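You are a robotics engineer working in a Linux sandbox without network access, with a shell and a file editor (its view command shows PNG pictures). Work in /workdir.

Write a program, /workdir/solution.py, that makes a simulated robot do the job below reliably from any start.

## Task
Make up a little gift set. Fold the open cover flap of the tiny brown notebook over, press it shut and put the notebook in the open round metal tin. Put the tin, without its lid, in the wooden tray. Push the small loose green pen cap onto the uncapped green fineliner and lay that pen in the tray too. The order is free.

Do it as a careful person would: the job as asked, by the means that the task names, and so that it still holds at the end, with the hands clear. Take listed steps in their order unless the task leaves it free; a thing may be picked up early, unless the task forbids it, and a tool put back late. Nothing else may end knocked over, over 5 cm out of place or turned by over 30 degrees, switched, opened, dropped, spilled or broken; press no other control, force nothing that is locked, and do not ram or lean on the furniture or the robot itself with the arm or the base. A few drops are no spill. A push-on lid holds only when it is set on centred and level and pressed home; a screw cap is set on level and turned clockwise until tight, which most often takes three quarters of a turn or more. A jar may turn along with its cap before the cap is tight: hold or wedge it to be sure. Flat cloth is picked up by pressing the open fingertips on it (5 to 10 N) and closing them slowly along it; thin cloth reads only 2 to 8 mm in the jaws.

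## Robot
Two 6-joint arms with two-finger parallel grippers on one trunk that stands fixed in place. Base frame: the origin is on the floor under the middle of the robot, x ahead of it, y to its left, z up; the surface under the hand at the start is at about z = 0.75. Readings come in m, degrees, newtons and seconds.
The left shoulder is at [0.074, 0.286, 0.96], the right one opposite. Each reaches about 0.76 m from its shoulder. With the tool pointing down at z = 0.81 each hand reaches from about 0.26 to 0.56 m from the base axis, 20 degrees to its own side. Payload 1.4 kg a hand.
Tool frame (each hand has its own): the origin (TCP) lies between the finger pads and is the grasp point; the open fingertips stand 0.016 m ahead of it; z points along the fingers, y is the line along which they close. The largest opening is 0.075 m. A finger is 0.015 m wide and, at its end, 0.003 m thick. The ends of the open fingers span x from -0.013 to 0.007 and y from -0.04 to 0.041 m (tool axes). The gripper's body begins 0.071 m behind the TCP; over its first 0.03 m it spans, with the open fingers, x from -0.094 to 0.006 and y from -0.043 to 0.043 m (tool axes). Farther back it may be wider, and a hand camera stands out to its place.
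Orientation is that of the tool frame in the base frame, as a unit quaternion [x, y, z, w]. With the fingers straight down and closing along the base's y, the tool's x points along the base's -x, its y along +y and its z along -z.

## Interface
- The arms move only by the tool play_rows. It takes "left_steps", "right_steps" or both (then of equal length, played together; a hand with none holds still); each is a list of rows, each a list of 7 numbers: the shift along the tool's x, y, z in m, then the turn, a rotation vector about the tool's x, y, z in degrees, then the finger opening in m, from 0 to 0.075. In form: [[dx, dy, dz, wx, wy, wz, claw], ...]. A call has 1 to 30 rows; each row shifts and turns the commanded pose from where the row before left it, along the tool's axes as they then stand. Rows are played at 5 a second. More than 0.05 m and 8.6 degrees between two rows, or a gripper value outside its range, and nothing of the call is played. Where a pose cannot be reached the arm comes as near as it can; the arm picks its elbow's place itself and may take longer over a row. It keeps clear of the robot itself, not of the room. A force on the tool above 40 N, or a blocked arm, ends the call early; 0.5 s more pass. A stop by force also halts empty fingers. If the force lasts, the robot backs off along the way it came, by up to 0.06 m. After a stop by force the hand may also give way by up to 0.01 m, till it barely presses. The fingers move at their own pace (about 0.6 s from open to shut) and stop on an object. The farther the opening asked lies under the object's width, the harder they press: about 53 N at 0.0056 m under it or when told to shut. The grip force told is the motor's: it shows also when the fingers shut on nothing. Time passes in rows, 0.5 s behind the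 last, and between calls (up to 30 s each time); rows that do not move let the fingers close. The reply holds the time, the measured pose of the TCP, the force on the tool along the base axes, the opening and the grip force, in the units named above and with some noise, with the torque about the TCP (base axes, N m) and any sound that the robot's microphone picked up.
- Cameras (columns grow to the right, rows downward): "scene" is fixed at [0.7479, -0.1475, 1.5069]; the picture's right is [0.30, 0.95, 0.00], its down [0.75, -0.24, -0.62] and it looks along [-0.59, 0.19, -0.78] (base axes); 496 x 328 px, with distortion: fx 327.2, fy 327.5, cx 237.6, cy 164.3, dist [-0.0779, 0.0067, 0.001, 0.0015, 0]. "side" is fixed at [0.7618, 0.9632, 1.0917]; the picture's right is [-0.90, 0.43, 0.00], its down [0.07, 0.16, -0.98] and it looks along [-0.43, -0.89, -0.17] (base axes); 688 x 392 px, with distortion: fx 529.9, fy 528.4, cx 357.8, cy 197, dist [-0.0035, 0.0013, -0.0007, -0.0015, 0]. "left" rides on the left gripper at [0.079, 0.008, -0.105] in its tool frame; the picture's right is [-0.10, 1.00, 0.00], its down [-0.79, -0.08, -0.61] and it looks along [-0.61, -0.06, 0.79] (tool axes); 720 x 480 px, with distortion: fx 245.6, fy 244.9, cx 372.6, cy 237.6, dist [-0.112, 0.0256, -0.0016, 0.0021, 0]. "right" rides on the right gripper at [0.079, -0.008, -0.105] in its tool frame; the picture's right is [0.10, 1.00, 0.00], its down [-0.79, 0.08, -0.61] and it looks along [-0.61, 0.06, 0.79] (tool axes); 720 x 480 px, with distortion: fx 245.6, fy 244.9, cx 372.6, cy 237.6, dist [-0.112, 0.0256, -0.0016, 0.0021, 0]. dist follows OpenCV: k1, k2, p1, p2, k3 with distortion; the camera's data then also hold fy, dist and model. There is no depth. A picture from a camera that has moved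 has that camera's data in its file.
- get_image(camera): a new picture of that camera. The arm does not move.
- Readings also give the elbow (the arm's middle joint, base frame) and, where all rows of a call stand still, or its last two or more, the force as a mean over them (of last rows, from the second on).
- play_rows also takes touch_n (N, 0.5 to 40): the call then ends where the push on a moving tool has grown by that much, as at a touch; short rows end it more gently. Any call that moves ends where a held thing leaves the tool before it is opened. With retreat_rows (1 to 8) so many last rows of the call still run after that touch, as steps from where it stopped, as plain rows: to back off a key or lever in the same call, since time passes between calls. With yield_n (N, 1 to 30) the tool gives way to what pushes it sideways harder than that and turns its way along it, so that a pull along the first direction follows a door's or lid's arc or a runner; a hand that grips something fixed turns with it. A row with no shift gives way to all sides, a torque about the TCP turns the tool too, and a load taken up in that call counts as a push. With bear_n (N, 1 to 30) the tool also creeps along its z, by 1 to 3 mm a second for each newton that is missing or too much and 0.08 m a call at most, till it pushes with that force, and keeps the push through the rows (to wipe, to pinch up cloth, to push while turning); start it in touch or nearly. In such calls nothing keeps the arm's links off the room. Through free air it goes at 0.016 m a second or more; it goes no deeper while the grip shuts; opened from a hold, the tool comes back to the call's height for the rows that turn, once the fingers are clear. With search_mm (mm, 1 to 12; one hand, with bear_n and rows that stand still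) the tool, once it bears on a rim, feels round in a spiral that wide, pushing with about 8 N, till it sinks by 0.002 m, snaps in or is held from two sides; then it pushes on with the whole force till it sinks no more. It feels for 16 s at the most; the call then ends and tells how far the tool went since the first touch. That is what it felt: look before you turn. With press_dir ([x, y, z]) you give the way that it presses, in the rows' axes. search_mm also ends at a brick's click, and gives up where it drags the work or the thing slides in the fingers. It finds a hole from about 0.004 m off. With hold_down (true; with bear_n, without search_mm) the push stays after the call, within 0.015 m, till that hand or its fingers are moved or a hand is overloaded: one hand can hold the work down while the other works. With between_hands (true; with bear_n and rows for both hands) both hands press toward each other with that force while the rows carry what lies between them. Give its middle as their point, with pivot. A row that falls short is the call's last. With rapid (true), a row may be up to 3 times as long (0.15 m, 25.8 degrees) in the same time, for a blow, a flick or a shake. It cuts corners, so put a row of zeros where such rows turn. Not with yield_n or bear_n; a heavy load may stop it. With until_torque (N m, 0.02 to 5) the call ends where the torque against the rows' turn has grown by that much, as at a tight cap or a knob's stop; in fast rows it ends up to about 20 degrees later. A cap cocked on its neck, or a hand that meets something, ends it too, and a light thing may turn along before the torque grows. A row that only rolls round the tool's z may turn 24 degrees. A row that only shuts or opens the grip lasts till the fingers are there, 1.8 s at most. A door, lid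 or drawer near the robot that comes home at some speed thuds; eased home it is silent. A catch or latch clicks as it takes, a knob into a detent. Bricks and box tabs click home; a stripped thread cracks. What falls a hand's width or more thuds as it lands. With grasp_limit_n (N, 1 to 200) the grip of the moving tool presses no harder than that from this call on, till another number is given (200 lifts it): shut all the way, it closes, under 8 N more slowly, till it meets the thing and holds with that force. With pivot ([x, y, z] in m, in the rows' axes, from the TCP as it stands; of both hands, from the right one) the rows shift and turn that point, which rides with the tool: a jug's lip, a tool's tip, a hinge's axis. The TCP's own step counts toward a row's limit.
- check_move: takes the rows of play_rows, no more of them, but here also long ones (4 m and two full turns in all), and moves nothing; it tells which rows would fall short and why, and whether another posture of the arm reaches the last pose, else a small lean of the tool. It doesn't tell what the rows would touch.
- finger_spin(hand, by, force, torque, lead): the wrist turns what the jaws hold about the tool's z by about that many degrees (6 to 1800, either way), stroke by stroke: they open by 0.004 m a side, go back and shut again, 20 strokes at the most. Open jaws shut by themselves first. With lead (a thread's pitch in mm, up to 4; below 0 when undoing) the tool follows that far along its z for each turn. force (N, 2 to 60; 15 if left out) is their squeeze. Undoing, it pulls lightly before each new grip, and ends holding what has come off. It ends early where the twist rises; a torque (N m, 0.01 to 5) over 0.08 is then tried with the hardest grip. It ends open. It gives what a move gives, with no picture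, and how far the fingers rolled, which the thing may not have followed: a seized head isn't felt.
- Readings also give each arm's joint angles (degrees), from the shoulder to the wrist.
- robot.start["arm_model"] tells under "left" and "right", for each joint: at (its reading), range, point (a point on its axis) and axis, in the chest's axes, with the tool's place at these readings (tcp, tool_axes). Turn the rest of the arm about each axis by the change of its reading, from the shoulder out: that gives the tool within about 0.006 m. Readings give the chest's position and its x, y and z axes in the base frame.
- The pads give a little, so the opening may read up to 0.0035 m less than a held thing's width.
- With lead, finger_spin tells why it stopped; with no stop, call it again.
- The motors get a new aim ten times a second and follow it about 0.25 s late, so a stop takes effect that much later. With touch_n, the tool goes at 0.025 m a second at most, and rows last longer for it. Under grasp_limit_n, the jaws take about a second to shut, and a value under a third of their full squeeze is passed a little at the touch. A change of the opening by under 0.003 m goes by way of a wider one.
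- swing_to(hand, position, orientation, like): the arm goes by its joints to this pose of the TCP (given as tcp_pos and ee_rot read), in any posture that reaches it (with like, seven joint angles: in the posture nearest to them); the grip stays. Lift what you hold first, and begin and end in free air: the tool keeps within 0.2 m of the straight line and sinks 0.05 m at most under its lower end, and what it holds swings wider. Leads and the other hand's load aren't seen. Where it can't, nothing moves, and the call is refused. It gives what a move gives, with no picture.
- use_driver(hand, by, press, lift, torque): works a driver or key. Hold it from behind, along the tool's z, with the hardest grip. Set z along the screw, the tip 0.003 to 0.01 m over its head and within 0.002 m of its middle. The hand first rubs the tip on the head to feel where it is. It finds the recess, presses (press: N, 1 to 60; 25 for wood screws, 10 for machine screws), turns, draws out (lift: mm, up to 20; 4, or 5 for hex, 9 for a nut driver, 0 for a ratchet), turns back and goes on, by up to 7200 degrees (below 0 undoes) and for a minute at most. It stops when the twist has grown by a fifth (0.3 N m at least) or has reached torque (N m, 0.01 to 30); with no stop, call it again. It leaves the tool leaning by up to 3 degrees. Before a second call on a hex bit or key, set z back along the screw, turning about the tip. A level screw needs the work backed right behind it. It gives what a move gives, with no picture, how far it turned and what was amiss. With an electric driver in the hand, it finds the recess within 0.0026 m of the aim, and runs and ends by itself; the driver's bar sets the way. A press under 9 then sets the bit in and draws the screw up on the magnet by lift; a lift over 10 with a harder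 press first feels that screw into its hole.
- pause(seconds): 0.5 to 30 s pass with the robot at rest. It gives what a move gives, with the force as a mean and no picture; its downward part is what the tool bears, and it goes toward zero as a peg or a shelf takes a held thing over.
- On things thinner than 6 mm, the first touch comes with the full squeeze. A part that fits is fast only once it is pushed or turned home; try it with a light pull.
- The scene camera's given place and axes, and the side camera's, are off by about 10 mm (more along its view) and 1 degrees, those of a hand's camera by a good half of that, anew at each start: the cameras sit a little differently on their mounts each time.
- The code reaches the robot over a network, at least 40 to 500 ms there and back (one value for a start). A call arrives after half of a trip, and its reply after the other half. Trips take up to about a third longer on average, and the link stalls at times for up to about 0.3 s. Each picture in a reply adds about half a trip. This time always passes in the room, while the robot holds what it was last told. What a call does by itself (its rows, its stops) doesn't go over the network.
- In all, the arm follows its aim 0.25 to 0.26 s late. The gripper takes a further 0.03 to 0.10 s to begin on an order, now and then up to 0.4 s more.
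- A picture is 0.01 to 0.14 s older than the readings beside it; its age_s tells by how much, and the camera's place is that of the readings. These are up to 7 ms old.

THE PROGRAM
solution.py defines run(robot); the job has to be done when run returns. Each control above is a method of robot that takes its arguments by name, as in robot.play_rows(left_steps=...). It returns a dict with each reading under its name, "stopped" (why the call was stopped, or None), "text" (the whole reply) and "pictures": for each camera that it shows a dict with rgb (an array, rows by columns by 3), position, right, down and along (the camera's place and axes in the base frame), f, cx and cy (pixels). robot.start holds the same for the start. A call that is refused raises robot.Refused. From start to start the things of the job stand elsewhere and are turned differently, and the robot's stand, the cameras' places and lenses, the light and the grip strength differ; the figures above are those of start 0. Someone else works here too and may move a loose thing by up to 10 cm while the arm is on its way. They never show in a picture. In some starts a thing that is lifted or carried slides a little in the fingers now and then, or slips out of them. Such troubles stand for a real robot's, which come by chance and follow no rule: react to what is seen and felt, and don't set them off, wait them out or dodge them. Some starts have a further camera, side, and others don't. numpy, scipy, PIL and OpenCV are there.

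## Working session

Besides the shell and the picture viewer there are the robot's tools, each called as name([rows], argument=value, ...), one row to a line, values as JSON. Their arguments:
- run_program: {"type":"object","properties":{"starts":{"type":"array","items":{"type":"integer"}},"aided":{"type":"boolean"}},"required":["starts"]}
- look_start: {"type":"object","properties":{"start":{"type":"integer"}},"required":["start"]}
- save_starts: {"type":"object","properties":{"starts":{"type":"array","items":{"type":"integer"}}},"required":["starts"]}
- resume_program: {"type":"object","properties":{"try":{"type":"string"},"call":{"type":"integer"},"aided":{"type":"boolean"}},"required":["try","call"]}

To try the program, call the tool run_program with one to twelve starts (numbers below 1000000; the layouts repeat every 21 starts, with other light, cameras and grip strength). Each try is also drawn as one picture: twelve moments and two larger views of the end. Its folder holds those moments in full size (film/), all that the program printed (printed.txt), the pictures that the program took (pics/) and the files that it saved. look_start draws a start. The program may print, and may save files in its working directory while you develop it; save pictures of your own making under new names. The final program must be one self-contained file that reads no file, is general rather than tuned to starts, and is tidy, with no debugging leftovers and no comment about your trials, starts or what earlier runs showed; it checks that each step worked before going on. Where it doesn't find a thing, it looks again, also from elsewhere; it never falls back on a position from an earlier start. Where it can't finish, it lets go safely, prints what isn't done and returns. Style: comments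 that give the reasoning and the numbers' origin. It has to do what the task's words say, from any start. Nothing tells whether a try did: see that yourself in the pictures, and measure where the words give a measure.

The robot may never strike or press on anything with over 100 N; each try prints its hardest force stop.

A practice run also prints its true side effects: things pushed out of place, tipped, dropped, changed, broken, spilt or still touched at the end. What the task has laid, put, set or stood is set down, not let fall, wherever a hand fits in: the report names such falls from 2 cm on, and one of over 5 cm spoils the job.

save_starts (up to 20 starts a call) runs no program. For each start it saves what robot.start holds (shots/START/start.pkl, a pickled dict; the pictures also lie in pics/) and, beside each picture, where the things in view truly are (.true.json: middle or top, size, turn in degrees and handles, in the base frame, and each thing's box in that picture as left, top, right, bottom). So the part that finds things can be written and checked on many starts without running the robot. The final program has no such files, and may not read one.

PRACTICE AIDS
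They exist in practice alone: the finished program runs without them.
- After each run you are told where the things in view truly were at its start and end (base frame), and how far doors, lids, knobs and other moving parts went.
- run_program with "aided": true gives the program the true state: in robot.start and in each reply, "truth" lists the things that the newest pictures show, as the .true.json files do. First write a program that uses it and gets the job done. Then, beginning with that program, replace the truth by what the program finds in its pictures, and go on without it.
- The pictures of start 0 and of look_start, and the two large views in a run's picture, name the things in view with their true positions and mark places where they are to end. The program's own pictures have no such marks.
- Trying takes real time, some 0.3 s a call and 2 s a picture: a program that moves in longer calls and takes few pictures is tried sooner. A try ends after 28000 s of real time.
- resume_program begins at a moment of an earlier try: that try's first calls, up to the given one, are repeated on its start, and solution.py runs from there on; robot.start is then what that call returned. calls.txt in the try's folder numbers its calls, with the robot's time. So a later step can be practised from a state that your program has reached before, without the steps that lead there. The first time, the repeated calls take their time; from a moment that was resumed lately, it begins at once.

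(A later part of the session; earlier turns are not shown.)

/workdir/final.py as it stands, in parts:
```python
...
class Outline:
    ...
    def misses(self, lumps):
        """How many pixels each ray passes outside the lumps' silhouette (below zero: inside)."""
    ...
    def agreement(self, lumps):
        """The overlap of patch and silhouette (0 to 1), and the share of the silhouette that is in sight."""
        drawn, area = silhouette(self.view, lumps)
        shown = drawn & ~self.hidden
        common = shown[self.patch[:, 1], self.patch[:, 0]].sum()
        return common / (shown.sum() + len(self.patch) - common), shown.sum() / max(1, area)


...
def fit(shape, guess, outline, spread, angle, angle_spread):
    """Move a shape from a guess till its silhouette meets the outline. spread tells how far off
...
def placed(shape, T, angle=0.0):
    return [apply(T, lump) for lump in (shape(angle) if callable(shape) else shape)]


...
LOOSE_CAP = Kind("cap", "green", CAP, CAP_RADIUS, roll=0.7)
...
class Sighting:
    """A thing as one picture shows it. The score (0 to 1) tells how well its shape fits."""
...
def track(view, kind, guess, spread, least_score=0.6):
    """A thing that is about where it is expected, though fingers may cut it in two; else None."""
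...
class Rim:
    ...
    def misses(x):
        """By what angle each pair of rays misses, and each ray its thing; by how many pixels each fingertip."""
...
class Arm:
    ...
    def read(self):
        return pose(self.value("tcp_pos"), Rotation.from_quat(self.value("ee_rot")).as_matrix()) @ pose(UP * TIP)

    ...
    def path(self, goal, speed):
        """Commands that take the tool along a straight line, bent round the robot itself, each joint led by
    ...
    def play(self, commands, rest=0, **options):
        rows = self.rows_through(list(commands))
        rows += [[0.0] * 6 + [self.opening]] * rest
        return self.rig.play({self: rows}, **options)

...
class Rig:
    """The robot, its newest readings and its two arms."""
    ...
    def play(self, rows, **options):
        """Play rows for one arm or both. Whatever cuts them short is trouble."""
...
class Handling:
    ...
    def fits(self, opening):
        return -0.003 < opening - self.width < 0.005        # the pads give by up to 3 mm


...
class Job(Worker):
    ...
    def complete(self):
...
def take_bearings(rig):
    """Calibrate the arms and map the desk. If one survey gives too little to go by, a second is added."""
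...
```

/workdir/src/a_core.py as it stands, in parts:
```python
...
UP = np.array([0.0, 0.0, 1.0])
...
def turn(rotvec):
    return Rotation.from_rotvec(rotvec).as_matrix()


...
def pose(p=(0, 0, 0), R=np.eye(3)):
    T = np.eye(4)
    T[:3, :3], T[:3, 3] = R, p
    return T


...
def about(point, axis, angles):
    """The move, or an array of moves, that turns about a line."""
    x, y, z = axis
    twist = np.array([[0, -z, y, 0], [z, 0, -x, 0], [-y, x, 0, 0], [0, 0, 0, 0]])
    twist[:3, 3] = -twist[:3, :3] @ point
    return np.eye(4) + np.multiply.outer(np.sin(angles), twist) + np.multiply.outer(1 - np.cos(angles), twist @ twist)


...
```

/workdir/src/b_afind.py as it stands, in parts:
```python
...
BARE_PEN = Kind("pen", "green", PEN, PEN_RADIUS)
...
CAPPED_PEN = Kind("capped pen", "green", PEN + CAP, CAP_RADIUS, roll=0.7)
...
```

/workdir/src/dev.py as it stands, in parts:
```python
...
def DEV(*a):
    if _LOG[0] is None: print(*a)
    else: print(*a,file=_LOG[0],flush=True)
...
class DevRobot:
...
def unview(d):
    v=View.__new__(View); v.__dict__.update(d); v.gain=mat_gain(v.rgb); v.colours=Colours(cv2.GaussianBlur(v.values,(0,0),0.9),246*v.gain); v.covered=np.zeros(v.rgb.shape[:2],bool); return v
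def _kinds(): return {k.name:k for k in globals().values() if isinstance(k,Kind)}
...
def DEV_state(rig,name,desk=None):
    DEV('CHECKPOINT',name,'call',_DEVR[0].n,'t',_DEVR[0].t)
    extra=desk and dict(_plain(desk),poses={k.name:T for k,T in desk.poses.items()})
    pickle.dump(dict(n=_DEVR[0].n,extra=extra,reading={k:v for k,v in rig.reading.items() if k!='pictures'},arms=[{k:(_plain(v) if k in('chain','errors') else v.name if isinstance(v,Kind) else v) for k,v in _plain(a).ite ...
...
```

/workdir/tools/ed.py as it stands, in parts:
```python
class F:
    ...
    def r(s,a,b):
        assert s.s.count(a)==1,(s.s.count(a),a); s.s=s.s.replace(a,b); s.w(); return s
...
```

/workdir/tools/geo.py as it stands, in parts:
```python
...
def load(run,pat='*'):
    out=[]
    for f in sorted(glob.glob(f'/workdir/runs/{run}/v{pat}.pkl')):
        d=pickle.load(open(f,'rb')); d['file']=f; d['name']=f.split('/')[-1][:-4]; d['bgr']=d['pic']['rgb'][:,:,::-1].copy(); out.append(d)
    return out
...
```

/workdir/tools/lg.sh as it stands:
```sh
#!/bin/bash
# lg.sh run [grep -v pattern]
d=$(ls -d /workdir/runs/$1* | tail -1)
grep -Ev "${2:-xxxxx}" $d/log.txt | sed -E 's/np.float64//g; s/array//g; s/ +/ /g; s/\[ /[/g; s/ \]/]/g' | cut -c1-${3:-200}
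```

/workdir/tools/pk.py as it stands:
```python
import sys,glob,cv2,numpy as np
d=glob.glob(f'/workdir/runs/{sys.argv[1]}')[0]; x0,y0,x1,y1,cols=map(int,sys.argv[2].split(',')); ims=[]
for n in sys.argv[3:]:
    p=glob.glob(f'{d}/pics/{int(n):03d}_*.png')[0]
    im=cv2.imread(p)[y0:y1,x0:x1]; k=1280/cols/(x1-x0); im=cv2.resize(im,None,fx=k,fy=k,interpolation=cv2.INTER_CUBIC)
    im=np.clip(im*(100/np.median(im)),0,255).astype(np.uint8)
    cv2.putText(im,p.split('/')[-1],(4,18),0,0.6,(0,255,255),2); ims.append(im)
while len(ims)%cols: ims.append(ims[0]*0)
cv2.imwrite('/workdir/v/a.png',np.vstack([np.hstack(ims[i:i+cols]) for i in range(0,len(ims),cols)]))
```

```bash
cd /workdir && sed -i 's/s.n>345/s.n>1000/' src/dev.py; cp final.py solution.py; ls runs | tail -3; grep -n " pen \|TROUBLE" runs/038*56*/log.txt | cut -c1-150 | head -40
```

```text
037_start58
038_start56
038_start57
128:   fit[156] left pen [229.7 172.9 754.3] yaw 178.2 tilt [0. 0.] par 0.0 sc 0.93 1.0
129:   fit[156] left capped pen [229.4 173.  754.8] yaw 178.2 tilt [  0.2 -78.2] par 0.0 sc 0.79 0.95
130:   spot[156] pen [280.5 171.4 754.3] yaw 178.2 sc 0.93 1.00 moved [ 1.8 -4.4 -0.3]
133:detour pen inf 0.8176278924032323
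134:take pen left cost 0.82 at [-50.    0.   -4.6] pitch -10.0
135:   fit[158] left pen [229.3 173.  754.5] yaw 178.2 tilt [0. 0.] par 0.0 sc 0.93 1.0
136:   spot[158] pen [280.1 171.4 754.5] yaw 178.2 sc 0.93 1.00 moved [-0.4  0.  -0.1]
137:   fit[160] left pen [229.2 172.8 755. ] yaw 178.2 tilt [0. 0.] par 0.0 sc 0.96 0.99
138:   spot[160] pen [280.  171.3 755. ] yaw 178.2 sc 0.96 0.99 moved [-0.2 -0.1  0.4]
146:   TRUE pen [271 180 797] y-90.0 t90 f0.792
147:   fit[169] left pen [48.9  0.   4.2] yaw 0.0 tilt [10.  0.] par 0.0 sc 0.9 0.99
148:   fit[169] left pen [48.8  0.   4.2] yaw 0.1 tilt [8.3 0. ] par 0.0 sc 0.92 0.99
150:put pen cost 0.66 [276.  145.4 754.6] 150.0 roll 0.0
151:   TRUE pen [312 132 796] y-118.0 t90 f0.791
152:   fit[171] left pen [48.9 -0.1  4.2] yaw -0.1 tilt [10. -0.] par 0.0 sc 0.93 0.96
153:   fit[171] left pen [48.8 -0.1  5.1] yaw -0.0 tilt [ 8.8 -0. ] par 0.0 sc 0.95 0.96
165:   TRUE pen [310 131 755] y-118.0 t90 f0.75
167:take pen right cost 0.01 at [-40.    0.   -4.6] pitch -0.0
168:   fit[188] right pen [275.9 144.6 752.5] yaw 150.0 tilt [0. 0.] par 0.0 sc 0.97 1.0
169:   spot[188] pen [319.9 119.2 752.5] yaw 150.0 sc 0.97 1.00 moved [-0.8  0.2 -2.1]
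170:   fit[190] right pen [276.5 144.6 752.6] yaw 150.0 tilt [0. 0.] par 0.0 sc 0.96 1.0
171:   spot[190] pen [320.5 119.1 752.6] yaw 150.0 sc 0.96 1.00 moved [ 0.7 -0.  -2. ]
180:   TRUE pen [310 131 798] y-119.0 t90 f0.792
181:   fit[200] right pen [42.4  0.3 -4.6] yaw 0.5 tilt [0. 0.] par 0.0 sc 0.93 0.99
182:   fit[200] right pen [42.3  0.3 -4.1] yaw 0.4 tilt [-0.1 -0. ] par 0.0 sc 0.93 0.99
184:   TRUE pen [ 418 -123  797] y-59.0 t89 f0.789
185:   fit[202] right pen [42.5  0.5 -4.6] yaw 0.6 tilt [0. 0.] par 0.0 sc 0.92 0.79
186:   fit[202] right pen [42.5  0.4 -5.1] yaw 0.6 tilt [-0.6 -0. ] par 0.0 sc 0.93 0.79
204:   fit[222] left pen [ 382.8 -158.1  800.3] yaw -148.7 tilt [ -2.4 -30.1] par 0.0 sc 0.9 0.31
205:   fit[222] right pen [ 382.  -161.4  801.8] yaw -149.2 tilt [  0.5 -30.2] par 0.0 sc 0.88 0.86
211:   fit[226] left pen [ 382.9 -158.2  800.5] yaw -148.5 tilt [ -2.7 -30.1] par 0.0 sc 0.9 0.32
212:   fit[226] right pen [ 382.3 -161.4  801.8] yaw -149.2 tilt [  0.6 -30.2] par 0.0 sc 0.87 0.86
243:   TRUE pen [ 425 -120  800] y-57.0 t91 f0.792 cap [ 377 -150  800] y-58.0 t92 f0.792
244:put capped pen cost 0.93 [377.  -80.2 755. ] 120.0 roll 0.0
245:   TRUE pen [ 400 -109  800] y-149.0 t89 f0.793 cap [371 -61 801] y-148.0 t89 f0.794
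246:   fit[258] right capped pen [43.3  0.4 -4.5] yaw 0.4 tilt [  0.6 -68.9] par 0.0 sc 0.92 0.92
247:   fit[258] right capped pen [43.5  0.3 -6.6] yaw 0.4 tilt [ -0.9 -69.8] par 0.0 sc 0.92 0.92
260:   TRUE pen [ 401 -110  755] y-148.0 t90 f0.749 cap [372 -62 756] y-148.0 t90 f0.749
261:   fit[274] right pen [377.7 -70.7 759.9] yaw 120.0 tilt [0. 0.] par 0.0 sc 0.83 1.0
262:   fit[274] right capped pen [382.6 -78.9 755.3] yaw 120.1 tilt [ 0.  44.4] par 0.0 sc 0.93 1.0
```

```bash
cd /workdir && ls -d runs/0[23]* | sed 's/_start.*//' | uniq -c | tr '\n' ' '; ls runs/034_start21/*.pkl | wc -l; ls runs/030*/*view*.pkl 2>/dev/null | wc -l; cat > tools/flip.py <<'EOF'
exec(open('/workdir/tools/off.py').read())
import re
K=_kinds(); out=[]
for d in sorted(glob.glob('/workdir/runs/03[1-48]_*')):
    if not os.path.exists(d+'/log.txt'): continue
    L=open(d+'/log.txt').read()
    for m in re.finditer(r'spot\[(\d+)\] (pen|cap|capped pen) \[([^\]]*)\] yaw (\S+) sc (\S+) (\S+)',L):
        n=int(m[1]); kind=K[m[2]]; mid=np.array(m[3].split(),float)/1000; yaw=np.radians(float(m[4]))
        f=glob.glob(f'{d}/{n:03d}_view*.pkl')
        if not f: continue
        v=unview(pickle.load(open(f[0],'rb'))); res=[]
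        for y in (yaw,yaw+np.pi):
            g=pose(mid,turn(UP*y))@pose(-kind.middle)
            s=track(v,kind,g,[0.01,0.01,0.0015,kind.roll,0,0.1],0)
            if not s: res+=[np.nan]*2; continue
            p=s.outline.misses(placed(kind.shape,s.pose)); res+=[s.score,0.5*np.sum(np.log1p(p**2)+0.1*np.abs(p)**1.5)]
        out.append((d[-11:],n,kind.name,float(m[6]),s.distance if s else 0,*res))
pickle.dump(out,open('/tmp/flip.pkl','wb'))
for k in ('pen','cap','capped pen'):
    A=[o for o in out if o[2]==k]; X=np.array([o[3:] for o in A])
    print(k,len(A),'score diff pct',np.nanpercentile(X[:,2]-X[:,4],[0,2,10,50,90]).round(3),'cost ratio',np.nanpercentile(X[:,5]/X[:,3],[0,2,10,50,90]).round(2))
    for o in sorted(A,key=lambda o:o[8]/o[6])[:5]: print('   ',o[:2],np.round(o[3:],2))
EOF
time python tools/flip.py
```

```text
      1 runs/020       2 runs/021       1 runs/022       1 runs/023       1 runs/024       1 runs/025       2 runs/026       6 runs/027       6 runs/028      10 runs/029       1 runs/030       1 runs/031       1 runs/032       6 runs/033       6 runs/034       6 runs/035       6 runs/036       6 runs/037       2 runs/038 88
5
pen 74 score diff pct [-0.029 -0.015 -0.     0.02   0.038] cost ratio [1.71 1.83 2.21 3.8  5.64]
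    ('033_start21', 332) [ 0.98  0.22  0.79 19.45  0.78 33.25]
    ('033_start21', 607) [ 0.99  0.22  0.85 16.59  0.82 29.7 ]
    ('033_start21', 698) [ 0.99  0.23  0.82 15.01  0.8  28.16]
    ('034_start29', 182) [ 1.    0.17  0.88 12.09  0.88 23.94]
    ('033_start21', 427) [ 0.99  0.22  0.87 10.97  0.85 22.11]
cap 64 score diff pct [-0.027 -0.003  0.048  0.136  0.229] cost ratio [ 1.12  1.16  1.59  5.15 16.48]
    ('033_start21', 789) [ 0.96  0.18  0.88 11.07  0.88 12.39]
    ('033_start21', 700) [ 0.98  0.22  0.81 11.99  0.84 13.76]
    ('033_start21', 787) [0.99 0.22 0.84 6.54 0.84 7.91]
    ('038_start56', 156) [0.91 0.25 0.88 3.79 0.84 5.1 ]
    ('033_start21', 429) [ 0.97  0.22  0.9  10.93  0.86 14.86]
capped pen 91 score diff pct [-0.035 -0.024  0.01   0.061  0.084] cost ratio [1.28 1.39 1.56 3.02 5.05]
    ('034_start28', 358) [  0.86   0.21   0.85  95.32   0.79 121.84]
    ('034_start29', 274) [1.   0.2  0.88 6.16 0.88 8.02]
    ('034_start30', 283) [  0.81   0.2    0.88  95.42   0.82 134.82]
    ('034_start30', 283) [  0.81   0.2    0.88  95.37   0.82 134.82]
    ('034_start28', 380) [ 0.78  0.21  0.92 65.41  0.87 92.65]
real	0m30.315s
user	0m30.268s
sys	0m0.248s
```

```bash
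cd /workdir && for d in runs/034_* runs/038_*; do grep "TRUE notebook" $d/log.txt | tail -1 | cut -c1-120; done; grep "TRUE tin" runs/038_start57/log.txt | tail -1;  ls runs/037_start57/pics/*.png | xargs -n1 basename | sed 's/_left.png/L/;s/_right.png/R/' | tr '\n' ' ' | cut -c130-420
```

```text
   TRUE notebook [499  15 764] y148.0 t7 f0.759 cover 0.0 charm -54.1
   TRUE notebook [568 -73 764] y-155.0 t5 f0.759 cover 0.0 charm -55.3
   TRUE notebook [530 -73 764] y-145.0 t4 f0.759 cover 1.3 charm -43.0
   TRUE notebook [579 103 764] y29.0 t7 f0.759 cover -0.0 charm -49.0
   TRUE notebook [528 148 764] y52.0 t7 f0.759 cover 0.0 charm -53.9
   TRUE notebook [519  18 764] y-6.0 t7 f0.759 cover -0.0 charm -51.1
   TRUE notebook [556 150 764] y167.0 t6 f0.759 cover -0.0 charm -65.1
   TRUE notebook [598  45 764] y90.0 t7 f0.759 cover -0.0 charm -53.9
   TRUE tin [593  48 768] y128.0 t0 f0.755 tray [597 104 759] y-86.0 t0 f0.75
0R 053R 056R 058R 082R 084R 086R 089R 091R 103R 106R 122R 126L 128L 131L 133L 143L 145L 157L 159L 161L 176L 179L 181L 185R 187R 196R 199R 201L 203L 215L 218L 219R 229L 230R 262R 281R 285L 288R 292L 294L 303L 305L 321L 323L 325L 327L 329L 331L 334L 336L 338L 340L 342L 344L 346L 
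```

```bash
cd /workdir && python tools/pk.py 037_start57 200,20,540,300,4 91 103 106 122 126 128 143 145 157 161 281 285; sed -n 86,104p runs/037_start57/calls.txt | tr '\n' ';'
```

```text
86 173.7 s play_rows;87 174.0 s get_image;88 176.1 s play_rows;89 177.6 s play_rows;90 178.6 s swing_to;91 179.6 s play_rows;92 180.7 s play_rows;93 181.7 s play_rows;94 182.7 s play_rows;95 183.7 s play_rows;96 184.7 s play_rows;97 185.7 s play_rows;98 186.7 s play_rows;99 189.2 s play_rows;100 190.8 s play_rows;101 193.0 s play_rows;102 193.3 s get_image;103 197.9 s play_rows;104 202.5 s play_rows;
```

View /workdir/v/a.png

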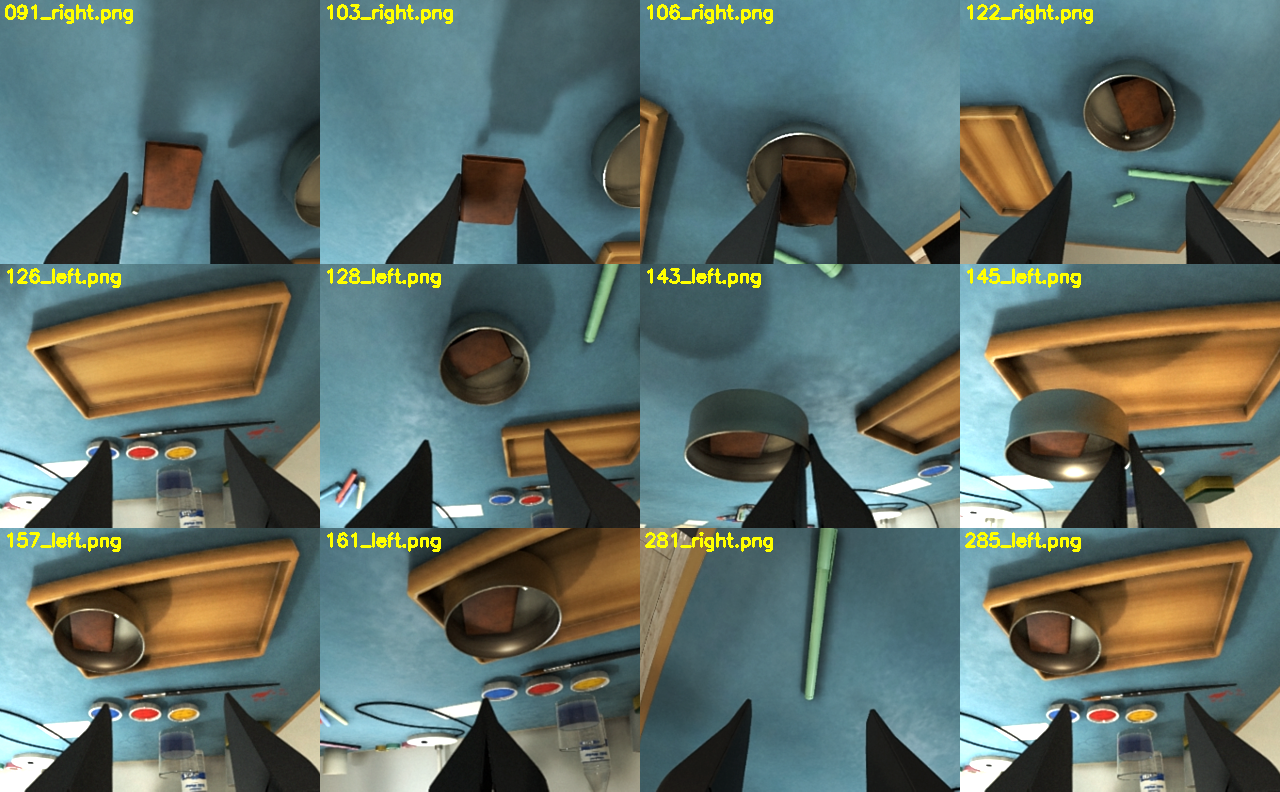

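```bash
cd /workdir && grep -n "def best_fit" -A10 src/b_afind.py; grep -n "def confirm" -A11 src/f_job.py; grep -n "def free_hand" -A6 src/f_job.py; cat > tools/flip2.py <<'EOF'
exec(open('/workdir/tools/off.py').read())
import re
K=_kinds(); out=[]
for d in sorted(glob.glob('/workdir/runs/03[1-48]_*')):
    if not os.path.exists(d+'/log.txt'): continue
    L=open(d+'/log.txt').read()
    for m in re.finditer(r'spot\[(\d+)\] (pen|capped pen) \[([^\]]*)\] yaw (\S+) sc (\S+) (\S+)',L):
        n=int(m[1]); kind=K[m[2]]; mid=np.array(m[3].split(),float)/1000; yaw=np.radians(float(m[4]))
        f=glob.glob(f'{d}/{n:03d}_view*.pkl')
        if not f or not (f'fit[{n}] left pen' in L or f'fit[{n}] right pen' in L) or not (f'fit[{n}] left capped' in L or f'fit[{n}] right capped' in L): continue
        v=unview(pickle.load(open(f[0],'rb'))); res=[]
        g=pose(mid,turn(UP*yaw))@pose(-kind.middle)
        for k in (kind,CAPPED_PEN if kind is BARE_PEN else BARE_PEN):
          for T in (g,g@about(k.middle,UP,np.pi)):
            s=track(v,k,T,[0.01,0.01,0.0015,k.roll,0,0.1],0)
            p=s.outline.misses(placed(k.shape,s.pose)); res+=[s.score,0.5*np.sum(np.log1p(p**2)+0.1*np.abs(p)**1.5)]
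        out.append((d[-11:],n,kind.name,float(m[6]),*res))
for k in ('pen','capped pen'):
    A=[o for o in out if o[2]==k]; X=np.array([o[4:] for o in A]); P=lambda x:np.percentile(x,[0,5,50]).round(3)
    print(k,len(A),'score margin same',P(X[:,0]-X[:,4]),'flipped',P(X[:,0]-X[:,6]),'misfit ratio',P(np.minimum(X[:,5],X[:,7])/X[:,1]),'flip chosen',np.mean(1.25*X[:,7]<X[:,5]))
EOF
python tools/flip2.py
```

```text
59:def best_fit(view, kind, patch, guesses, spread):
60-    """The best fit to a patch from any of these guesses. A clip may lie on top or to either side."""
61-    outline = Outline(view, patch, kind.colour)
62-    rolls = [pose(R=turn([angle, 0, 0])) for angle in ((-1.3, 0, 1.3) if kind.roll else (0,))]
63-    T, angle, _ = min((fit(kind.shape, guess @ roll, outline, spread, kind.angle, kind.leeway)
64-                       for guess in guesses for roll in rolls), key=lambda one: one[2])
65-    return Sighting(kind, view, T, *outline.agreement(placed(kind.shape, T, angle)), angle, outline)
66-
67-
68-def sightings(view, kind, support=TABLE, doubt=0.002):
69-    """Whatever in the picture has this kind's colour and shape and lies at this height, best
48:    def confirm(self, view, kind, known):
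49-        """A thing that a picture shows where it was, or None. For that, a part of it is enough."""
50-        if kind is TIN:
51-            return next((one for one in tin_sightings(view, known[2, 3], 0.005, known) if one.score > 0.6), None)
52-        if kind in self.desk.riding_with(TIN):
53-            view = view.through(apply(self.desk.poses[TIN], (TIN_RADIUS - 0.002) * Rim.SPOKES + UP * TIN_HEIGHT))
54-        seen = track(view, kind, known, [0.01, 0.01, 0.0015, kind.roll, 0, 0.1])
55-        score = 0.73 if kind.colour == "green" else 0.8     # on a thin thing each pixel of blur counts
56-        return seen if seen and seen.score > score and seen.in_sight > (0.12 if kind is WOODEN_TRAY else 0.5) else None
57-
58-    def sight(self, view, kind, known):
59-        """A thing as a picture shows it, or None. One that isn't where it was must be in full sight."""
302:    def free_hand(self, arm, choosy):
303-        """After trouble: set a load down, on the bare mat or else just where it is, let go and rise."""
304-        desk, kind = self.desk, arm.load
305-        if kind and choosy and HANDLING[kind].fits(arm.width):
306-            self.put(arm, lambda: desk.free_places(kind, apply(arm.load_pose, kind.middle)))
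307-        elif kind and arm.width > 0.001:
308-            arm.lower(shifted(arm.pose, UP * (TABLE + kind.rest - arm.load_pose[2, 3])))
pen 20 score margin same [0.025 0.062 0.14 ] flipped [0.028 0.028 0.113] misfit ratio [2.068 2.195 5.492] flip chosen 0.0
capped pen 37 score margin same [0.037 0.044 0.1  ] flipped [-0.003  0.036  0.071] misfit ratio [1.56  1.64  5.827] flip chosen 0.32432432432432434
```

```bash
cd /workdir && grep -n "def spot" -A8 src/f_job.py; grep -n "class Sighting" -A8 src/b_afind.py; cat > /tmp/e.py <<'EOF'
exec(open('/workdir/tools/ed.py').read())
F('b_afind').r('''    """A thing as one picture shows it. The score (0 to 1) tells how well its shape fits."""''',
'''    """A thing as one picture shows it. The score (0 to 1) tells how well its area fits, the misfit
    how far its outline is off."""''').r('''angle=0.0, outline=None):''','''angle=0.0, outline=None, misfit=0.0):''').r('''        self.score, self.in_sight = score, in_sight''','''        self.score, self.in_sight, self.misfit = score, in_sight, misfit''').r('''    T, angle, _ = min((fit(kind.shape, guess @ roll, outline, spread, kind.angle, kind.leeway)
                       for guess in guesses for roll in rolls), key=lambda one: one[2])
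    return Sighting(kind, view, T, *outline.agreement(placed(kind.shape, T, angle)), angle, outline)
''','''    T, angle, misfit = min((fit(kind.shape, guess @ roll, outline, spread, kind.angle, kind.leeway)
                            for guess in guesses for roll in rolls), key=lambda one: one[2])
    return Sighting(kind, view, T, *outline.agreement(placed(kind.shape, T, angle)), angle, outline, misfit)
''')
F('f_job').r('''        seen = track(view, kind, known, [0.01, 0.01, 0.0015, kind.roll, 0, 0.1])
''','''        spread = [0.01, 0.01, 0.0015, kind.roll, 0, 0.1]
        seen = track(view, kind, known, spread)
        if seen and kind.colour == "green":
            # The two ends of pen and cap look much alike from afar, so each picture is asked anew. From near,
            # the wrong way round has several times the misfit; where no end shows, the known way stands.
            turned = track(view, kind, known @ about(kind.middle, UP, np.pi), spread)
            seen = turned if turned and 1.25 * turned.misfit < seen.misfit else seen
''').r('''        seen = max(seen, key=lambda one: one.score + 0.02 * (one.kind in self.desk.poses), default=None)
''','''        seen = max(seen, key=self.merit, default=None)
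''').r('''    def spot(self, view, *states):''','''    def merit(self, seen):
        """What speaks for one state of a thing. With and without its cap the pen covers nearly the same
        area, so there the outline counts as well. In doubt the state is the one last known."""
        outline = np.log1p(seen.misfit) if seen.kind.colour == "green" else 0.0
        return seen.score - 0.1 * outline + 0.02 * (seen.kind in self.desk.poses)

    def spot(self, view, *states):''').r('''        desk, kind = self.desk, arm.load
        if kind and choosy''','''        desk, kind = self.desk, arm.load
        arm.play([], rest=5)        # fingers that have lost their load take a second to shut
        if kind and choosy''')
EOF
python /tmp/e.py; python tools/final.py; cat src/e14.py; cat > src/e15.py <<'EOF'
def run(robot):
    robot=DevRobot(robot); rig=Rig(robot)
    try:
        desk=take_bearings(rig); DEV_state(rig,'calib',desk)
        for k in (BARE_PEN,LOOSE_CAP): desk.poses[k]=desk.poses[k]@about(k.middle,UP,np.pi)
        Job(rig,desk).complete()
    except Exception: DEV(traceback.format_exc())
EOF
tools/b.sh e15
```

```text
80:    def spot(self, view, *states):
81-        """Note where a picture shows a thing, and in which of its states; returns that state or None."""
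82-        known = self.desk.pose_of(states)
83-        seen = [one for one in (self.sight(view, kind, known) for kind in states) if one and self.plausible(one)]
84-        seen = max(seen, key=lambda one: one.score + 0.02 * (one.kind in self.desk.poses), default=None)
85-        DEV_spot(view, seen.kind if seen else states[0], seen, known)
86-        if not seen:
87-            return None
88-        if seen.kind is TIN:
39:class Sighting:
40-    """A thing as one picture shows it. The score (0 to 1) tells how well its shape fits."""
41-
42-    def __init__(self, kind, view, T, score, in_sight, angle=0.0, outline=None):
43-        self.kind, self.view, self.pose, self.angle, self.outline = kind, view, T, angle, outline
44-        self.score, self.in_sight = score, in_sight
45-
46-    @property
47-    def middle(self):
unused []
undefined set()
1985 lines; longer than 120: 0 max 120
def run(robot):
    robot=DevRobot(robot); rig,desk=DEV_restore(robot,'/workdir/runs/029_start17/ck_trouble235.pkl')
    try:
        c=Capping(rig,capping_place(desk,rig)); rig.reading=robot.start
        for a in rig.arms: a.astray=True; a.note_swing()
        rig.regain(); DEV_rel(c,'start'); DEV_look(c.right,CAPPED_PEN)
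        for b in BENDS:
            ok=c.press(1.5, lambda: "snap" in rig.sounds, b); DEV(b,ok); DEV_look(c.right,CAPPED_PEN)
            if ok: break
        c.ease(); DEV_look(c.right,CAPPED_PEN)
    except Exception: DEV(traceback.format_exc())
```

run_program(starts=[35,38,39,40], aided=true)

```text
start 35: the program ran to its end; ended at 519 s after 354 calls; force stops 0; side effects: none; picture: runs/039_start35/film.png
truly, at the start (base frame, m): tiny notebook cover middle [0.37, -0.063, 0.764], turned to 131.4 degrees (shut 0.0, open 180.0); tiny notebook middle [0.37, -0.034, 0.753], turned -90.0 degrees; round tin middle [0.315, 0.091, 0.764], turned -81.0 degrees; wooden display tray middle [0.535, 0.096, 0.759], turned -92.0 degrees; fineliner pen middle [0.269, 0.18, 0.755], turned -90.0 degrees; eighth tiny notebook leaf middle [0.37, -0.034, 0.756], turned to 0.0 degrees (shut 0.0, open 180.0); tiny notebook charm middle [0.401, -0.056, 0.755], turned to 0.0 degrees (shut -70.0, open 70.0); pen cap middle [0.341, 0.241, 0.756], turned -45.0 degrees; pen cap middle [0.575, -0.156, 0.756], turned -123.0 degrees; pen cap middle [0.578, -0.175, 0.756], turned -134.0 degrees; fineliner pen middle [0.584, -0.197, 0.755], turned 45.0 degrees; pen cap middle [0.583, -0.216, 0.756], turned -150.0 degrees; twelfth tiny sketchbook leaf middle [0.555, -0.287, 0.759], turned to 6.8 degrees (shut 0.0, open 180.0); tiny sketchbook middle [0.555, -0.286, 0.753], turned -89.0 degrees; thirteenth tiny sketchbook leaf middle [0.555, -0.31, 0.769], turned to 111.0 degrees (shut 0.0, open 180.0); tiny sketchbook cover middle [0.555, -0.315, 0.766], turned to 126.2 degrees (shut 0.0, open 180.0)
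truly, at the end (base frame, m): tiny notebook cover middle [0.56, 0.156, 0.768], turned to -0.0 degrees (shut 0.0, open 180.0); tiny notebook middle [0.559, 0.155, 0.764], turned -174.0 degrees; round tin middle [0.552, 0.154, 0.768], turned -159.0 degrees; wooden display tray middle [0.538, 0.1, 0.759], turned -94.0 degrees; fineliner pen middle [0.539, 0.079, 0.76], turned -153.0 degrees; thirteenth tiny sketchbook leaf middle [0.555, -0.31, 0.769], turned to 111.0 degrees (shut 0.0, open 180.0); fourteenth tiny sketchbook leaf middle [0.555, -0.312, 0.768], turned to 114.0 degrees (shut 0.0, open 180.0); tiny sketchbook cover middle [0.555, -0.315, 0.766], turned to 126.2 degrees (shut 0.0, open 180.0); twelfth tiny sketchbook leaf middle [0.555, -0.287, 0.759], turned to 6.8 degrees (shut 0.0, open 180.0); tiny sketchbook middle [0.555, -0.286, 0.753], turned -89.0 degrees; cobalt gel pen middle [0.579, -0.357, 0.757], turned 151.0 degrees; gel pen middle [0.582, -0.395, 0.757], turned 138.0 degrees; drawing card middle [0.515, -0.6, 0.75], turned -86.0 degrees; light gel pen middle [0.607, -0.419, 0.756], turned -47.0 degrees; navy gel pen middle [0.611, -0.394, 0.756], turned -44.0 degrees; pen cap middle [0.583, -0.216, 0.756], turned -150.0 degrees
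truly, parts that move: tiny notebook cover turns from 0 (shut) to 180 (open) degrees: 131.4 at the start, -0 to 131.4 on the way, -0 at the end; eighth tiny notebook leaf turns from 0 (shut) to 180 (open) degrees: 0 at the start, 0 to 0.6 on the way, -0 at the end; tiny notebook charm turns from -70 (shut) to 70 (open) degrees: 0 at the start, -70 to 1.1 on the way, -65.3 at the end; twelfth tiny sketchbook leaf turns from 0 (shut) to 180 (open) degrees: 6.8 at the start, 6.8 to 6.8 on the way, 6.8 at the end; thirteenth tiny sketchbook leaf turns from 0 (shut) to 180 (open) degrees: 111 at the start, 111 to 111 on the way, 111 at the end; tiny sketchbook cover turns from 0 (shut) to 180 (open) degrees: 126.2 at the start, 126.2 to 126.2 on the way, 126.2 at the end; eleventh tiny sketchbook leaf turns from 0 (shut) to 180 (open) degrees: 4.7 at the start, 4.7 to 4.7 on the way, 4.7 at the end; tenth tiny sketchbook leaf turns from 0 (shut) to 180 (open) degrees: 3.2 at the start, 3.2 to 3.2 on the way, 3.2 at the end
Setback: the move ended early (stopped in row 7 (right hand): the held thing left the tool; the commanded pose is now the measured one).
Done: the shut notebook in the tin, in the tray.
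Done: the capped pen in the tray.

start 38: the program ran to its end; ended at 438 s after 277 calls; force stops 0; side effects: none; picture: runs/039_start38/film.png
truly, at the start (base frame, m): tiny notebook cover middle [0.37, -0.163, 0.764], turned to 131.4 degrees (shut 0.0, open 180.0); tiny notebook middle [0.37, -0.134, 0.753], turned -90.0 degrees; round tin middle [0.339, -0.042, 0.764], turned -46.0 degrees; wooden display tray middle [0.51, 0.129, 0.759], turned 87.0 degrees; fineliner pen middle [0.269, 0.08, 0.755], turned -90.0 degrees; eighth tiny notebook leaf middle [0.37, -0.134, 0.756], turned to 0.0 degrees (shut 0.0, open 180.0); tiny notebook charm middle [0.401, -0.156, 0.755], turned to 0.0 degrees (shut -70.0, open 70.0); pen cap middle [0.341, 0.141, 0.756], turned -45.0 degrees; pen cap middle [0.575, -0.256, 0.756], turned -123.0 degrees; pen cap middle [0.578, -0.275, 0.756], turned -134.0 degrees; fineliner pen middle [0.584, -0.297, 0.755], turned 45.0 degrees; pen cap middle [0.583, -0.316, 0.756], turned -150.0 degrees; twelfth tiny sketchbook leaf middle [0.555, -0.387, 0.759], turned to 6.8 degrees (shut 0.0, open 180.0); eleventh tiny sketchbook leaf middle [0.554, -0.387, 0.758], turned to 4.7 degrees (shut 0.0, open 180.0); tenth tiny sketchbook leaf middle [0.555, -0.387, 0.757], turned to 3.2 degrees (shut 0.0, open 180.0); tiny sketchbook middle [0.555, -0.386, 0.753], turned -89.0 degrees
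truly, at the end (base frame, m): tiny notebook cover middle [0.527, 0.072, 0.768], turned to -0.0 degrees (shut 0.0, open 180.0); tiny notebook middle [0.526, 0.072, 0.764], turned 117.0 degrees; round tin middle [0.521, 0.072, 0.768], turned 164.0 degrees; wooden display tray middle [0.513, 0.128, 0.759], turned 88.0 degrees; fineliner pen middle [0.512, 0.148, 0.76], turned 146.0 degrees; thirteenth tiny sketchbook leaf middle [0.555, -0.41, 0.769], turned to 111.0 degrees (shut 0.0, open 180.0); tiny sketchbook cover middle [0.555, -0.415, 0.766], turned to 126.2 degrees (shut 0.0, open 180.0); twelfth tiny sketchbook leaf middle [0.555, -0.387, 0.759], turned to 6.8 degrees (shut 0.0, open 180.0); eleventh tiny sketchbook leaf middle [0.554, -0.387, 0.758], turned to 4.7 degrees (shut 0.0, open 180.0); tenth tiny sketchbook leaf middle [0.555, -0.387, 0.757], turned to 3.2 degrees (shut 0.0, open 180.0); tiny sketchbook middle [0.555, -0.386, 0.753], turned -89.0 degrees; cobalt gel pen middle [0.579, -0.457, 0.757], turned 151.0 degrees; pen cap middle [0.543, 0.194, 0.76], turned 147.0 degrees; tiny sketchbook charm middle [0.585, -0.408, 0.755], turned to 0.0 degrees (shut -70.0, open 70.0); gel pen middle [0.582, -0.495, 0.757], turned 138.0 degrees; pen cap middle [0.583, -0.316, 0.756], turned -150.0 degrees
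truly, parts that move: tiny notebook cover turns from 0 (shut) to 180 (open) degrees: 131.4 at the start, -0 to 131.4 on the way, -0 at the end; eighth tiny notebook leaf turns from 0 (shut) to 180 (open) degrees: 0 at the start, 0 to 0 on the way, -0 at the end; tiny notebook charm turns from -70 (shut) to 70 (open) degrees: 0 at the start, -70 to 0.9 on the way, -52.6 at the end; twelfth tiny sketchbook leaf turns from 0 (shut) to 180 (open) degrees: 6.8 at the start, 6.8 to 6.8 on the way, 6.8 at the end; eleventh tiny sketchbook leaf turns from 0 (shut) to 180 (open) degrees: 4.7 at the start, 4.7 to 4.7 on the way, 4.7 at the end; tenth tiny sketchbook leaf turns from 0 (shut) to 180 (open) degrees: 3.2 at the start, 3.2 to 3.2 on the way, 3.2 at the end; thirteenth tiny sketchbook leaf turns from 0 (shut) to 180 (open) degrees: 111 at the start, 111 to 111 on the way, 111 at the end; tiny sketchbook cover turns from 0 (shut) to 180 (open) degrees: 126.2 at the start, 126.2 to 126.2 on the way, 126.2 at the end
Done: the shut notebook in the tin, in the tray.
Done: the capped pen in the tray.

start 39: the program ran to its end; ended at 494 s after 340 calls; force stops 0; side effects: none; picture: runs/039_start39/film.png
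truly, at the start (base frame, m): tiny notebook cover middle [0.42, -0.163, 0.764], turned to 131.4 degrees (shut 0.0, open 180.0); tiny notebook middle [0.42, -0.134, 0.753], turned -90.0 degrees; round tin middle [0.362, -0.014, 0.764], turned -108.0 degrees; wooden display tray middle [0.581, 0.02, 0.759], turned -89.0 degrees; fineliner pen middle [0.319, 0.08, 0.755], turned -90.0 degrees; eighth tiny notebook leaf middle [0.42, -0.134, 0.756], turned to 0.0 degrees (shut 0.0, open 180.0); tiny notebook charm middle [0.451, -0.156, 0.755], turned to 0.0 degrees (shut -70.0, open 70.0); pen cap middle [0.391, 0.141, 0.756], turned -45.0 degrees; pen cap middle [0.625, -0.256, 0.756], turned -123.0 degrees; pen cap middle [0.628, -0.275, 0.756], turned -134.0 degrees; fineliner pen middle [0.634, -0.297, 0.755], turned 45.0 degrees; pen cap middle [0.633, -0.316, 0.756], turned -150.0 degrees; twelfth tiny sketchbook leaf middle [0.605, -0.387, 0.759], turned to 6.8 degrees (shut 0.0, open 180.0); tiny sketchbook middle [0.605, -0.386, 0.753], turned -89.0 degrees; thirteenth tiny sketchbook leaf middle [0.605, -0.41, 0.769], turned to 111.0 degrees (shut 0.0, open 180.0); tiny sketchbook cover middle [0.605, -0.415, 0.766], turned to 126.2 degrees (shut 0.0, open 180.0)
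truly, at the end (base frame, m): tiny notebook cover middle [0.596, 0.081, 0.768], turned to -0.0 degrees (shut 0.0, open 180.0); tiny notebook middle [0.595, 0.08, 0.764], turned -174.0 degrees; round tin middle [0.592, 0.076, 0.768], turned 153.0 degrees; wooden display tray middle [0.582, 0.021, 0.759], turned -89.0 degrees; fineliner pen middle [0.585, -0.005, 0.76], turned -147.0 degrees; thirteenth tiny sketchbook leaf middle [0.605, -0.41, 0.769], turned to 111.0 degrees (shut 0.0, open 180.0); tiny sketchbook cover middle [0.605, -0.415, 0.766], turned to 126.2 degrees (shut 0.0, open 180.0); twelfth tiny sketchbook leaf middle [0.605, -0.387, 0.759], turned to 6.8 degrees (shut 0.0, open 180.0); eleventh tiny sketchbook leaf middle [0.604, -0.387, 0.758], turned to 4.7 degrees (shut 0.0, open 180.0); tenth tiny sketchbook leaf middle [0.605, -0.387, 0.757], turned to 3.2 degrees (shut 0.0, open 180.0); tiny sketchbook middle [0.605, -0.386, 0.753], turned -89.0 degrees; cobalt gel pen middle [0.629, -0.457, 0.757], turned 151.0 degrees; pen cap middle [0.633, -0.316, 0.756], turned -150.0 degrees; fineliner pen middle [0.634, -0.297, 0.755], turned 45.0 degrees; gel pen middle [0.632, -0.495, 0.757], turned 138.0 degrees; pen cap middle [0.628, -0.275, 0.756], turned -134.0 degrees
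truly, parts that move: tiny notebook cover turns from 0 (shut) to 180 (open) degrees: 131.4 at the start, -0 to 131.4 on the way, -0 at the end; eighth tiny notebook leaf turns from 0 (shut) to 180 (open) degrees: 0 at the start, 0 to 0 on the way, -0 at the end; tiny notebook charm turns from -70 (shut) to 70 (open) degrees: 0 at the start, -70 to 0.6 on the way, -47 at the end; twelfth tiny sketchbook leaf turns from 0 (shut) to 180 (open) degrees: 6.8 at the start, 6.8 to 6.8 on the way, 6.8 at the end; thirteenth tiny sketchbook leaf turns from 0 (shut) to 180 (open) degrees: 111 at the start, 111 to 111 on the way, 111 at the end; tiny sketchbook cover turns from 0 (shut) to 180 (open) degrees: 126.2 at the start, 126.2 to 126.2 on the way, 126.2 at the end; fifth tiny notebook leaf turns from 0 (shut) to 180 (open) degrees: 0 at the start, 0 to 0 on the way, 0 at the end; eleventh tiny sketchbook leaf turns from 0 (shut) to 180 (open) degrees: 4.7 at the start, 4.7 to 4.7 on the way, 4.7 at the end
Setback: the move ended early (left hand out of reach, approached as far as the arm can).
Done: the shut notebook in the tin, in the tray.
Done: the capped pen in the tray.

start 40: the program ran to its end; ended at 459 s after 298 calls; force stops 0; side effects: none; picture: runs/039_start40/film.png
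truly, at the start (base frame, m): tiny notebook cover middle [0.42, -0.163, 0.764], turned to 131.4 degrees (shut 0.0, open 180.0); tiny notebook middle [0.42, -0.134, 0.753], turned -90.0 degrees; round tin middle [0.361, -0.023, 0.764], turned 171.0 degrees; wooden display tray middle [0.563, 0.083, 0.759], turned -99.0 degrees; fineliner pen middle [0.319, 0.08, 0.755], turned -90.0 degrees; pen cap middle [0.391, 0.141, 0.756], turned -45.0 degrees; eighth tiny notebook leaf middle [0.42, -0.134, 0.756], turned to 0.0 degrees (shut 0.0, open 180.0); tiny notebook charm middle [0.451, -0.156, 0.755], turned to 0.0 degrees (shut -70.0, open 70.0); pen cap middle [0.625, -0.256, 0.756], turned -123.0 degrees; pen cap middle [0.628, -0.275, 0.756], turned -134.0 degrees; fineliner pen middle [0.634, -0.297, 0.755], turned 45.0 degrees; pen cap middle [0.633, -0.316, 0.756], turned -150.0 degrees; twelfth tiny sketchbook leaf middle [0.605, -0.387, 0.759], turned to 6.8 degrees (shut 0.0, open 180.0); eleventh tiny sketchbook leaf middle [0.604, -0.387, 0.758], turned to 4.7 degrees (shut 0.0, open 180.0); tiny sketchbook middle [0.605, -0.386, 0.753], turned -89.0 degrees; thirteenth tiny sketchbook leaf middle [0.605, -0.41, 0.769], turned to 111.0 degrees (shut 0.0, open 180.0)
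truly, at the end (base frame, m): tiny notebook cover middle [0.587, 0.134, 0.768], turned to -0.0 degrees (shut 0.0, open 180.0); tiny notebook middle [0.586, 0.135, 0.764], turned 104.0 degrees; round tin middle [0.583, 0.14, 0.768], turned 10.0 degrees; wooden display tray middle [0.564, 0.087, 0.759], turned -99.0 degrees; fineliner pen middle [0.565, 0.064, 0.76], turned -157.0 degrees; thirteenth tiny sketchbook leaf middle [0.605, -0.41, 0.769], turned to 111.0 degrees (shut 0.0, open 180.0); tiny sketchbook cover middle [0.605, -0.415, 0.766], turned to 126.2 degrees (shut 0.0, open 180.0); twelfth tiny sketchbook leaf middle [0.605, -0.387, 0.759], turned to 6.8 degrees (shut 0.0, open 180.0); tiny sketchbook middle [0.605, -0.386, 0.753], turned -89.0 degrees; cobalt gel pen middle [0.629, -0.457, 0.757], turned 151.0 degrees; tiny notebook charm middle [0.553, 0.148, 0.764], turned to -55.7 degrees (shut -70.0, open 70.0); pen cap middle [0.633, -0.316, 0.756], turned -150.0 degrees; gel pen middle [0.632, -0.495, 0.757], turned 138.0 degrees; fineliner pen middle [0.634, -0.297, 0.755], turned 45.0 degrees; pen cap middle [0.628, -0.275, 0.756], turned -134.0 degrees; pen cap middle [0.544, 0.116, 0.76], turned -157.0 degrees
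truly, parts that move: tiny notebook cover turns from 0 (shut) to 180 (open) degrees: 131.4 at the start, -0 to 131.4 on the way, -0 at the end; eighth tiny notebook leaf turns from 0 (shut) to 180 (open) degrees: 0 at the start, 0 to 0 on the way, -0 at the end; tiny notebook charm turns from -70 (shut) to 70 (open) degrees: 0 at the start, -70 to 0.8 on the way, -55.7 at the end; twelfth tiny sketchbook leaf turns from 0 (shut) to 180 (open) degrees: 6.8 at the start, 6.8 to 6.8 on the way, 6.8 at the end; eleventh tiny sketchbook leaf turns from 0 (shut) to 180 (open) degrees: 4.7 at the start, 4.7 to 4.7 on the way, 4.7 at the end; thirteenth tiny sketchbook leaf turns from 0 (shut) to 180 (open) degrees: 111 at the start, 111 to 111 on the way, 111 at the end; tiny sketchbook cover turns from 0 (shut) to 180 (open) degrees: 126.2 at the start, 126.2 to 126.2 on the way, 126.2 at the end; fifth tiny notebook leaf turns from 0 (shut) to 180 (open) degrees: 0 at the start, 0 to 0 on the way, 0 at the end
Done: the shut notebook in the tin, in the tray.
Done: the capped pen in the tray.
```

```bash
cd /workdir && python tools/final.py; for d in runs/039_*; do grep -m1 "spot.* pen \[" $d/log.txt | cut -c1-90;  grep -m2 "spot.* cap \[" $d/log.txt | cut -c1-90; done
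```

```text
unused []
undefined set()
1985 lines; longer than 120: 0 max 120
   spot[177] pen [280.5 173.1 754.8] yaw 178.5 sc 0.92 1.00 moved [ 0.4 -0.5  0.2]
   spot[177] cap [351.8 232.7 755.3] yaw -136.4 sc 0.94 1.00 moved [ 1.1 -0.2 -0.4]
   spot[226] cap [350.5 232.1 756.2] yaw -136.3 sc 0.93 1.00 moved [-1.2 -0.6  0.5]
   spot[145] pen [273.7  87.4 756.1] yaw -178.2 sc 0.94 0.99 moved [ 1.2 -0.   1.5]
   spot[147] cap [340.5 150.5 755.7] yaw -133.3 sc 0.91 0.99 moved [1.2 0.2 0. ]
   spot[166] cap [340.2 150.2 756.1] yaw -132.8 sc 0.92 0.98 moved [-0.3 -0.2  0.4]
   spot[198] pen [320.6  79.5 754.4] yaw -180.0 sc 0.92 1.00 moved [ 0.8 -0.4 -0.2]
   spot[198] cap [389.  140.9 755.6] yaw -134.5 sc 0.87 1.00 moved [ 1.   0.3 -0.1]
   spot[216] cap [388.5 139.9 755.3] yaw -134.6 sc 0.92 1.00 moved [-0.5 -1.  -0.4]
   spot[146] pen [318.   85.9 755.7] yaw -178.9 sc 0.91 0.99 moved [0.1 1.  1.1]
   spot[146] cap [386.1 148.5 756.2] yaw -134.0 sc 0.90 1.00 moved [0.4 1.1 0.5]
   spot[165] cap [385.6 147.5 756.4] yaw -133.8 sc 0.90 1.00 moved [-0.5 -1.   0.7]
```

```bash
cd /workdir && tools/lg.sh 039_start35 'fit\[' 170 | grep -B7 -A7 -m1 TROUBLE; echo ------; tools/lg.sh 039_start39 'fit\[' 200 | grep -B7 -A5 -m1 TROUBLE
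```

```text
[77 151.2] lower right p [370. -43.9 752.6] err [-0.5 -1. 2.6] [-0.3 0.2 -0.] lag [-0.2 1. 7.8] F [3.5 2.9 2.3] w 53.8 0.0
[78 152.1] lower right p [369.5 -43.2 752.2] err [-1. -0.3 2.2] [0.2 0.5 0.2] lag [-1.1 0.8 9.9] F [0.4 -0.1 4.3] w 53.8 0.3
[79 155.4] gripped right p [370.3 -43.7 752.2] err [-0.2 -0.8 2.2] [0. 0.2 0.1] lag [-0.3 0.5 9.9] F [-0.7 -0.2 3.7] w 37.0 12.3
 TRUE notebook [371 -33 795] y-91.0 t0 f0.792 cover 0.6 charm -70.0
 slid [1.6 0.2 0.] [0. 0. 0.3] 0.97
put shut notebook cost 2.56 [319.5 79.2 754.] 105.0 roll 0.0
 call 82 play_rows t 160.0 {'stopped': 'stopped in row 7 (right hand): the held thing left the tool; the commanded pose is now the measured one', 'heard': 'thud', 'stoppe
TROUBLE the move ended early (stopped in row 7 (right hand): the held thing left the tool; the commanded pose is now the measured one)
CHECKPOINT trouble82 call 82 t 160.0
 spot[89] shut notebook [361.9 -10.3 758.6] yaw 28.0 sc 0.99 0.97 moved [7.5 -3.5 5.2]
 spot[91] tin [320.4 81.9 763.9] yaw 0.0 sc 0.83 1.00 moved [-0.3 -0.6 0.4]
 spot[91] shut notebook [363.5 -10.8 753.] yaw 26.9 sc 0.97 0.96 moved [1.6 -0.6 -0.4]
 inside shut notebook 88.4
take shut notebook left cost 2.56 at [-2.1 0. 0.] pitch -0.0
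 spot[94] shut notebook [361.4 -10.2 759.4] yaw 27.9 sc 0.99 0.96 moved [-2.2 0.6 6.]
------
 TRUE tin [360 -11 806] y-108.0 t2 f0.791
 slid [0.1 0. -0.1] [0. -1.1 0.] 0.63
put tin cost 1.47 [565.4 75.2 754.] -28.4 roll 0.0
 TRUE tin [565 76 810] y-135.0 t2 f0.795
 slid [-0.5 0. 1.1] [0. -1.4 0.] 0.62
 spot[118] tray [578.2 20. 756.6] yaw 91.4 sc 1.00 0.31 moved [1.4 -0.4 -2.4]
 call 120 play_rows t 215.1 {'left hand out of reach, approached as far as the arm can': "row 1 (row 1: the arm can't take that pose from this posture; short by 0.004 m and 0.0 degrees)"}
TROUBLE the move ended early (left hand out of reach, approached as far as the arm can)
CHECKPOINT trouble120 call 120 t 215.1
put tin cost 1.14 [460. 60. 750.] -30.0 roll 0.0
 TRUE tin [459 61 807] y-137.0 t2 f0.792
 slid [0.1 0. -0.4] [0. 0.3 0.] 0.68
[127 223.4] lower left p [438.2 29.1 787.9] err [-2.5 0.7 24.] [0.1 0.4 -0.] lag [-0.6 -2.8 4.2] F [-0.9 0.3 1.3] w 3.4 55.7
```

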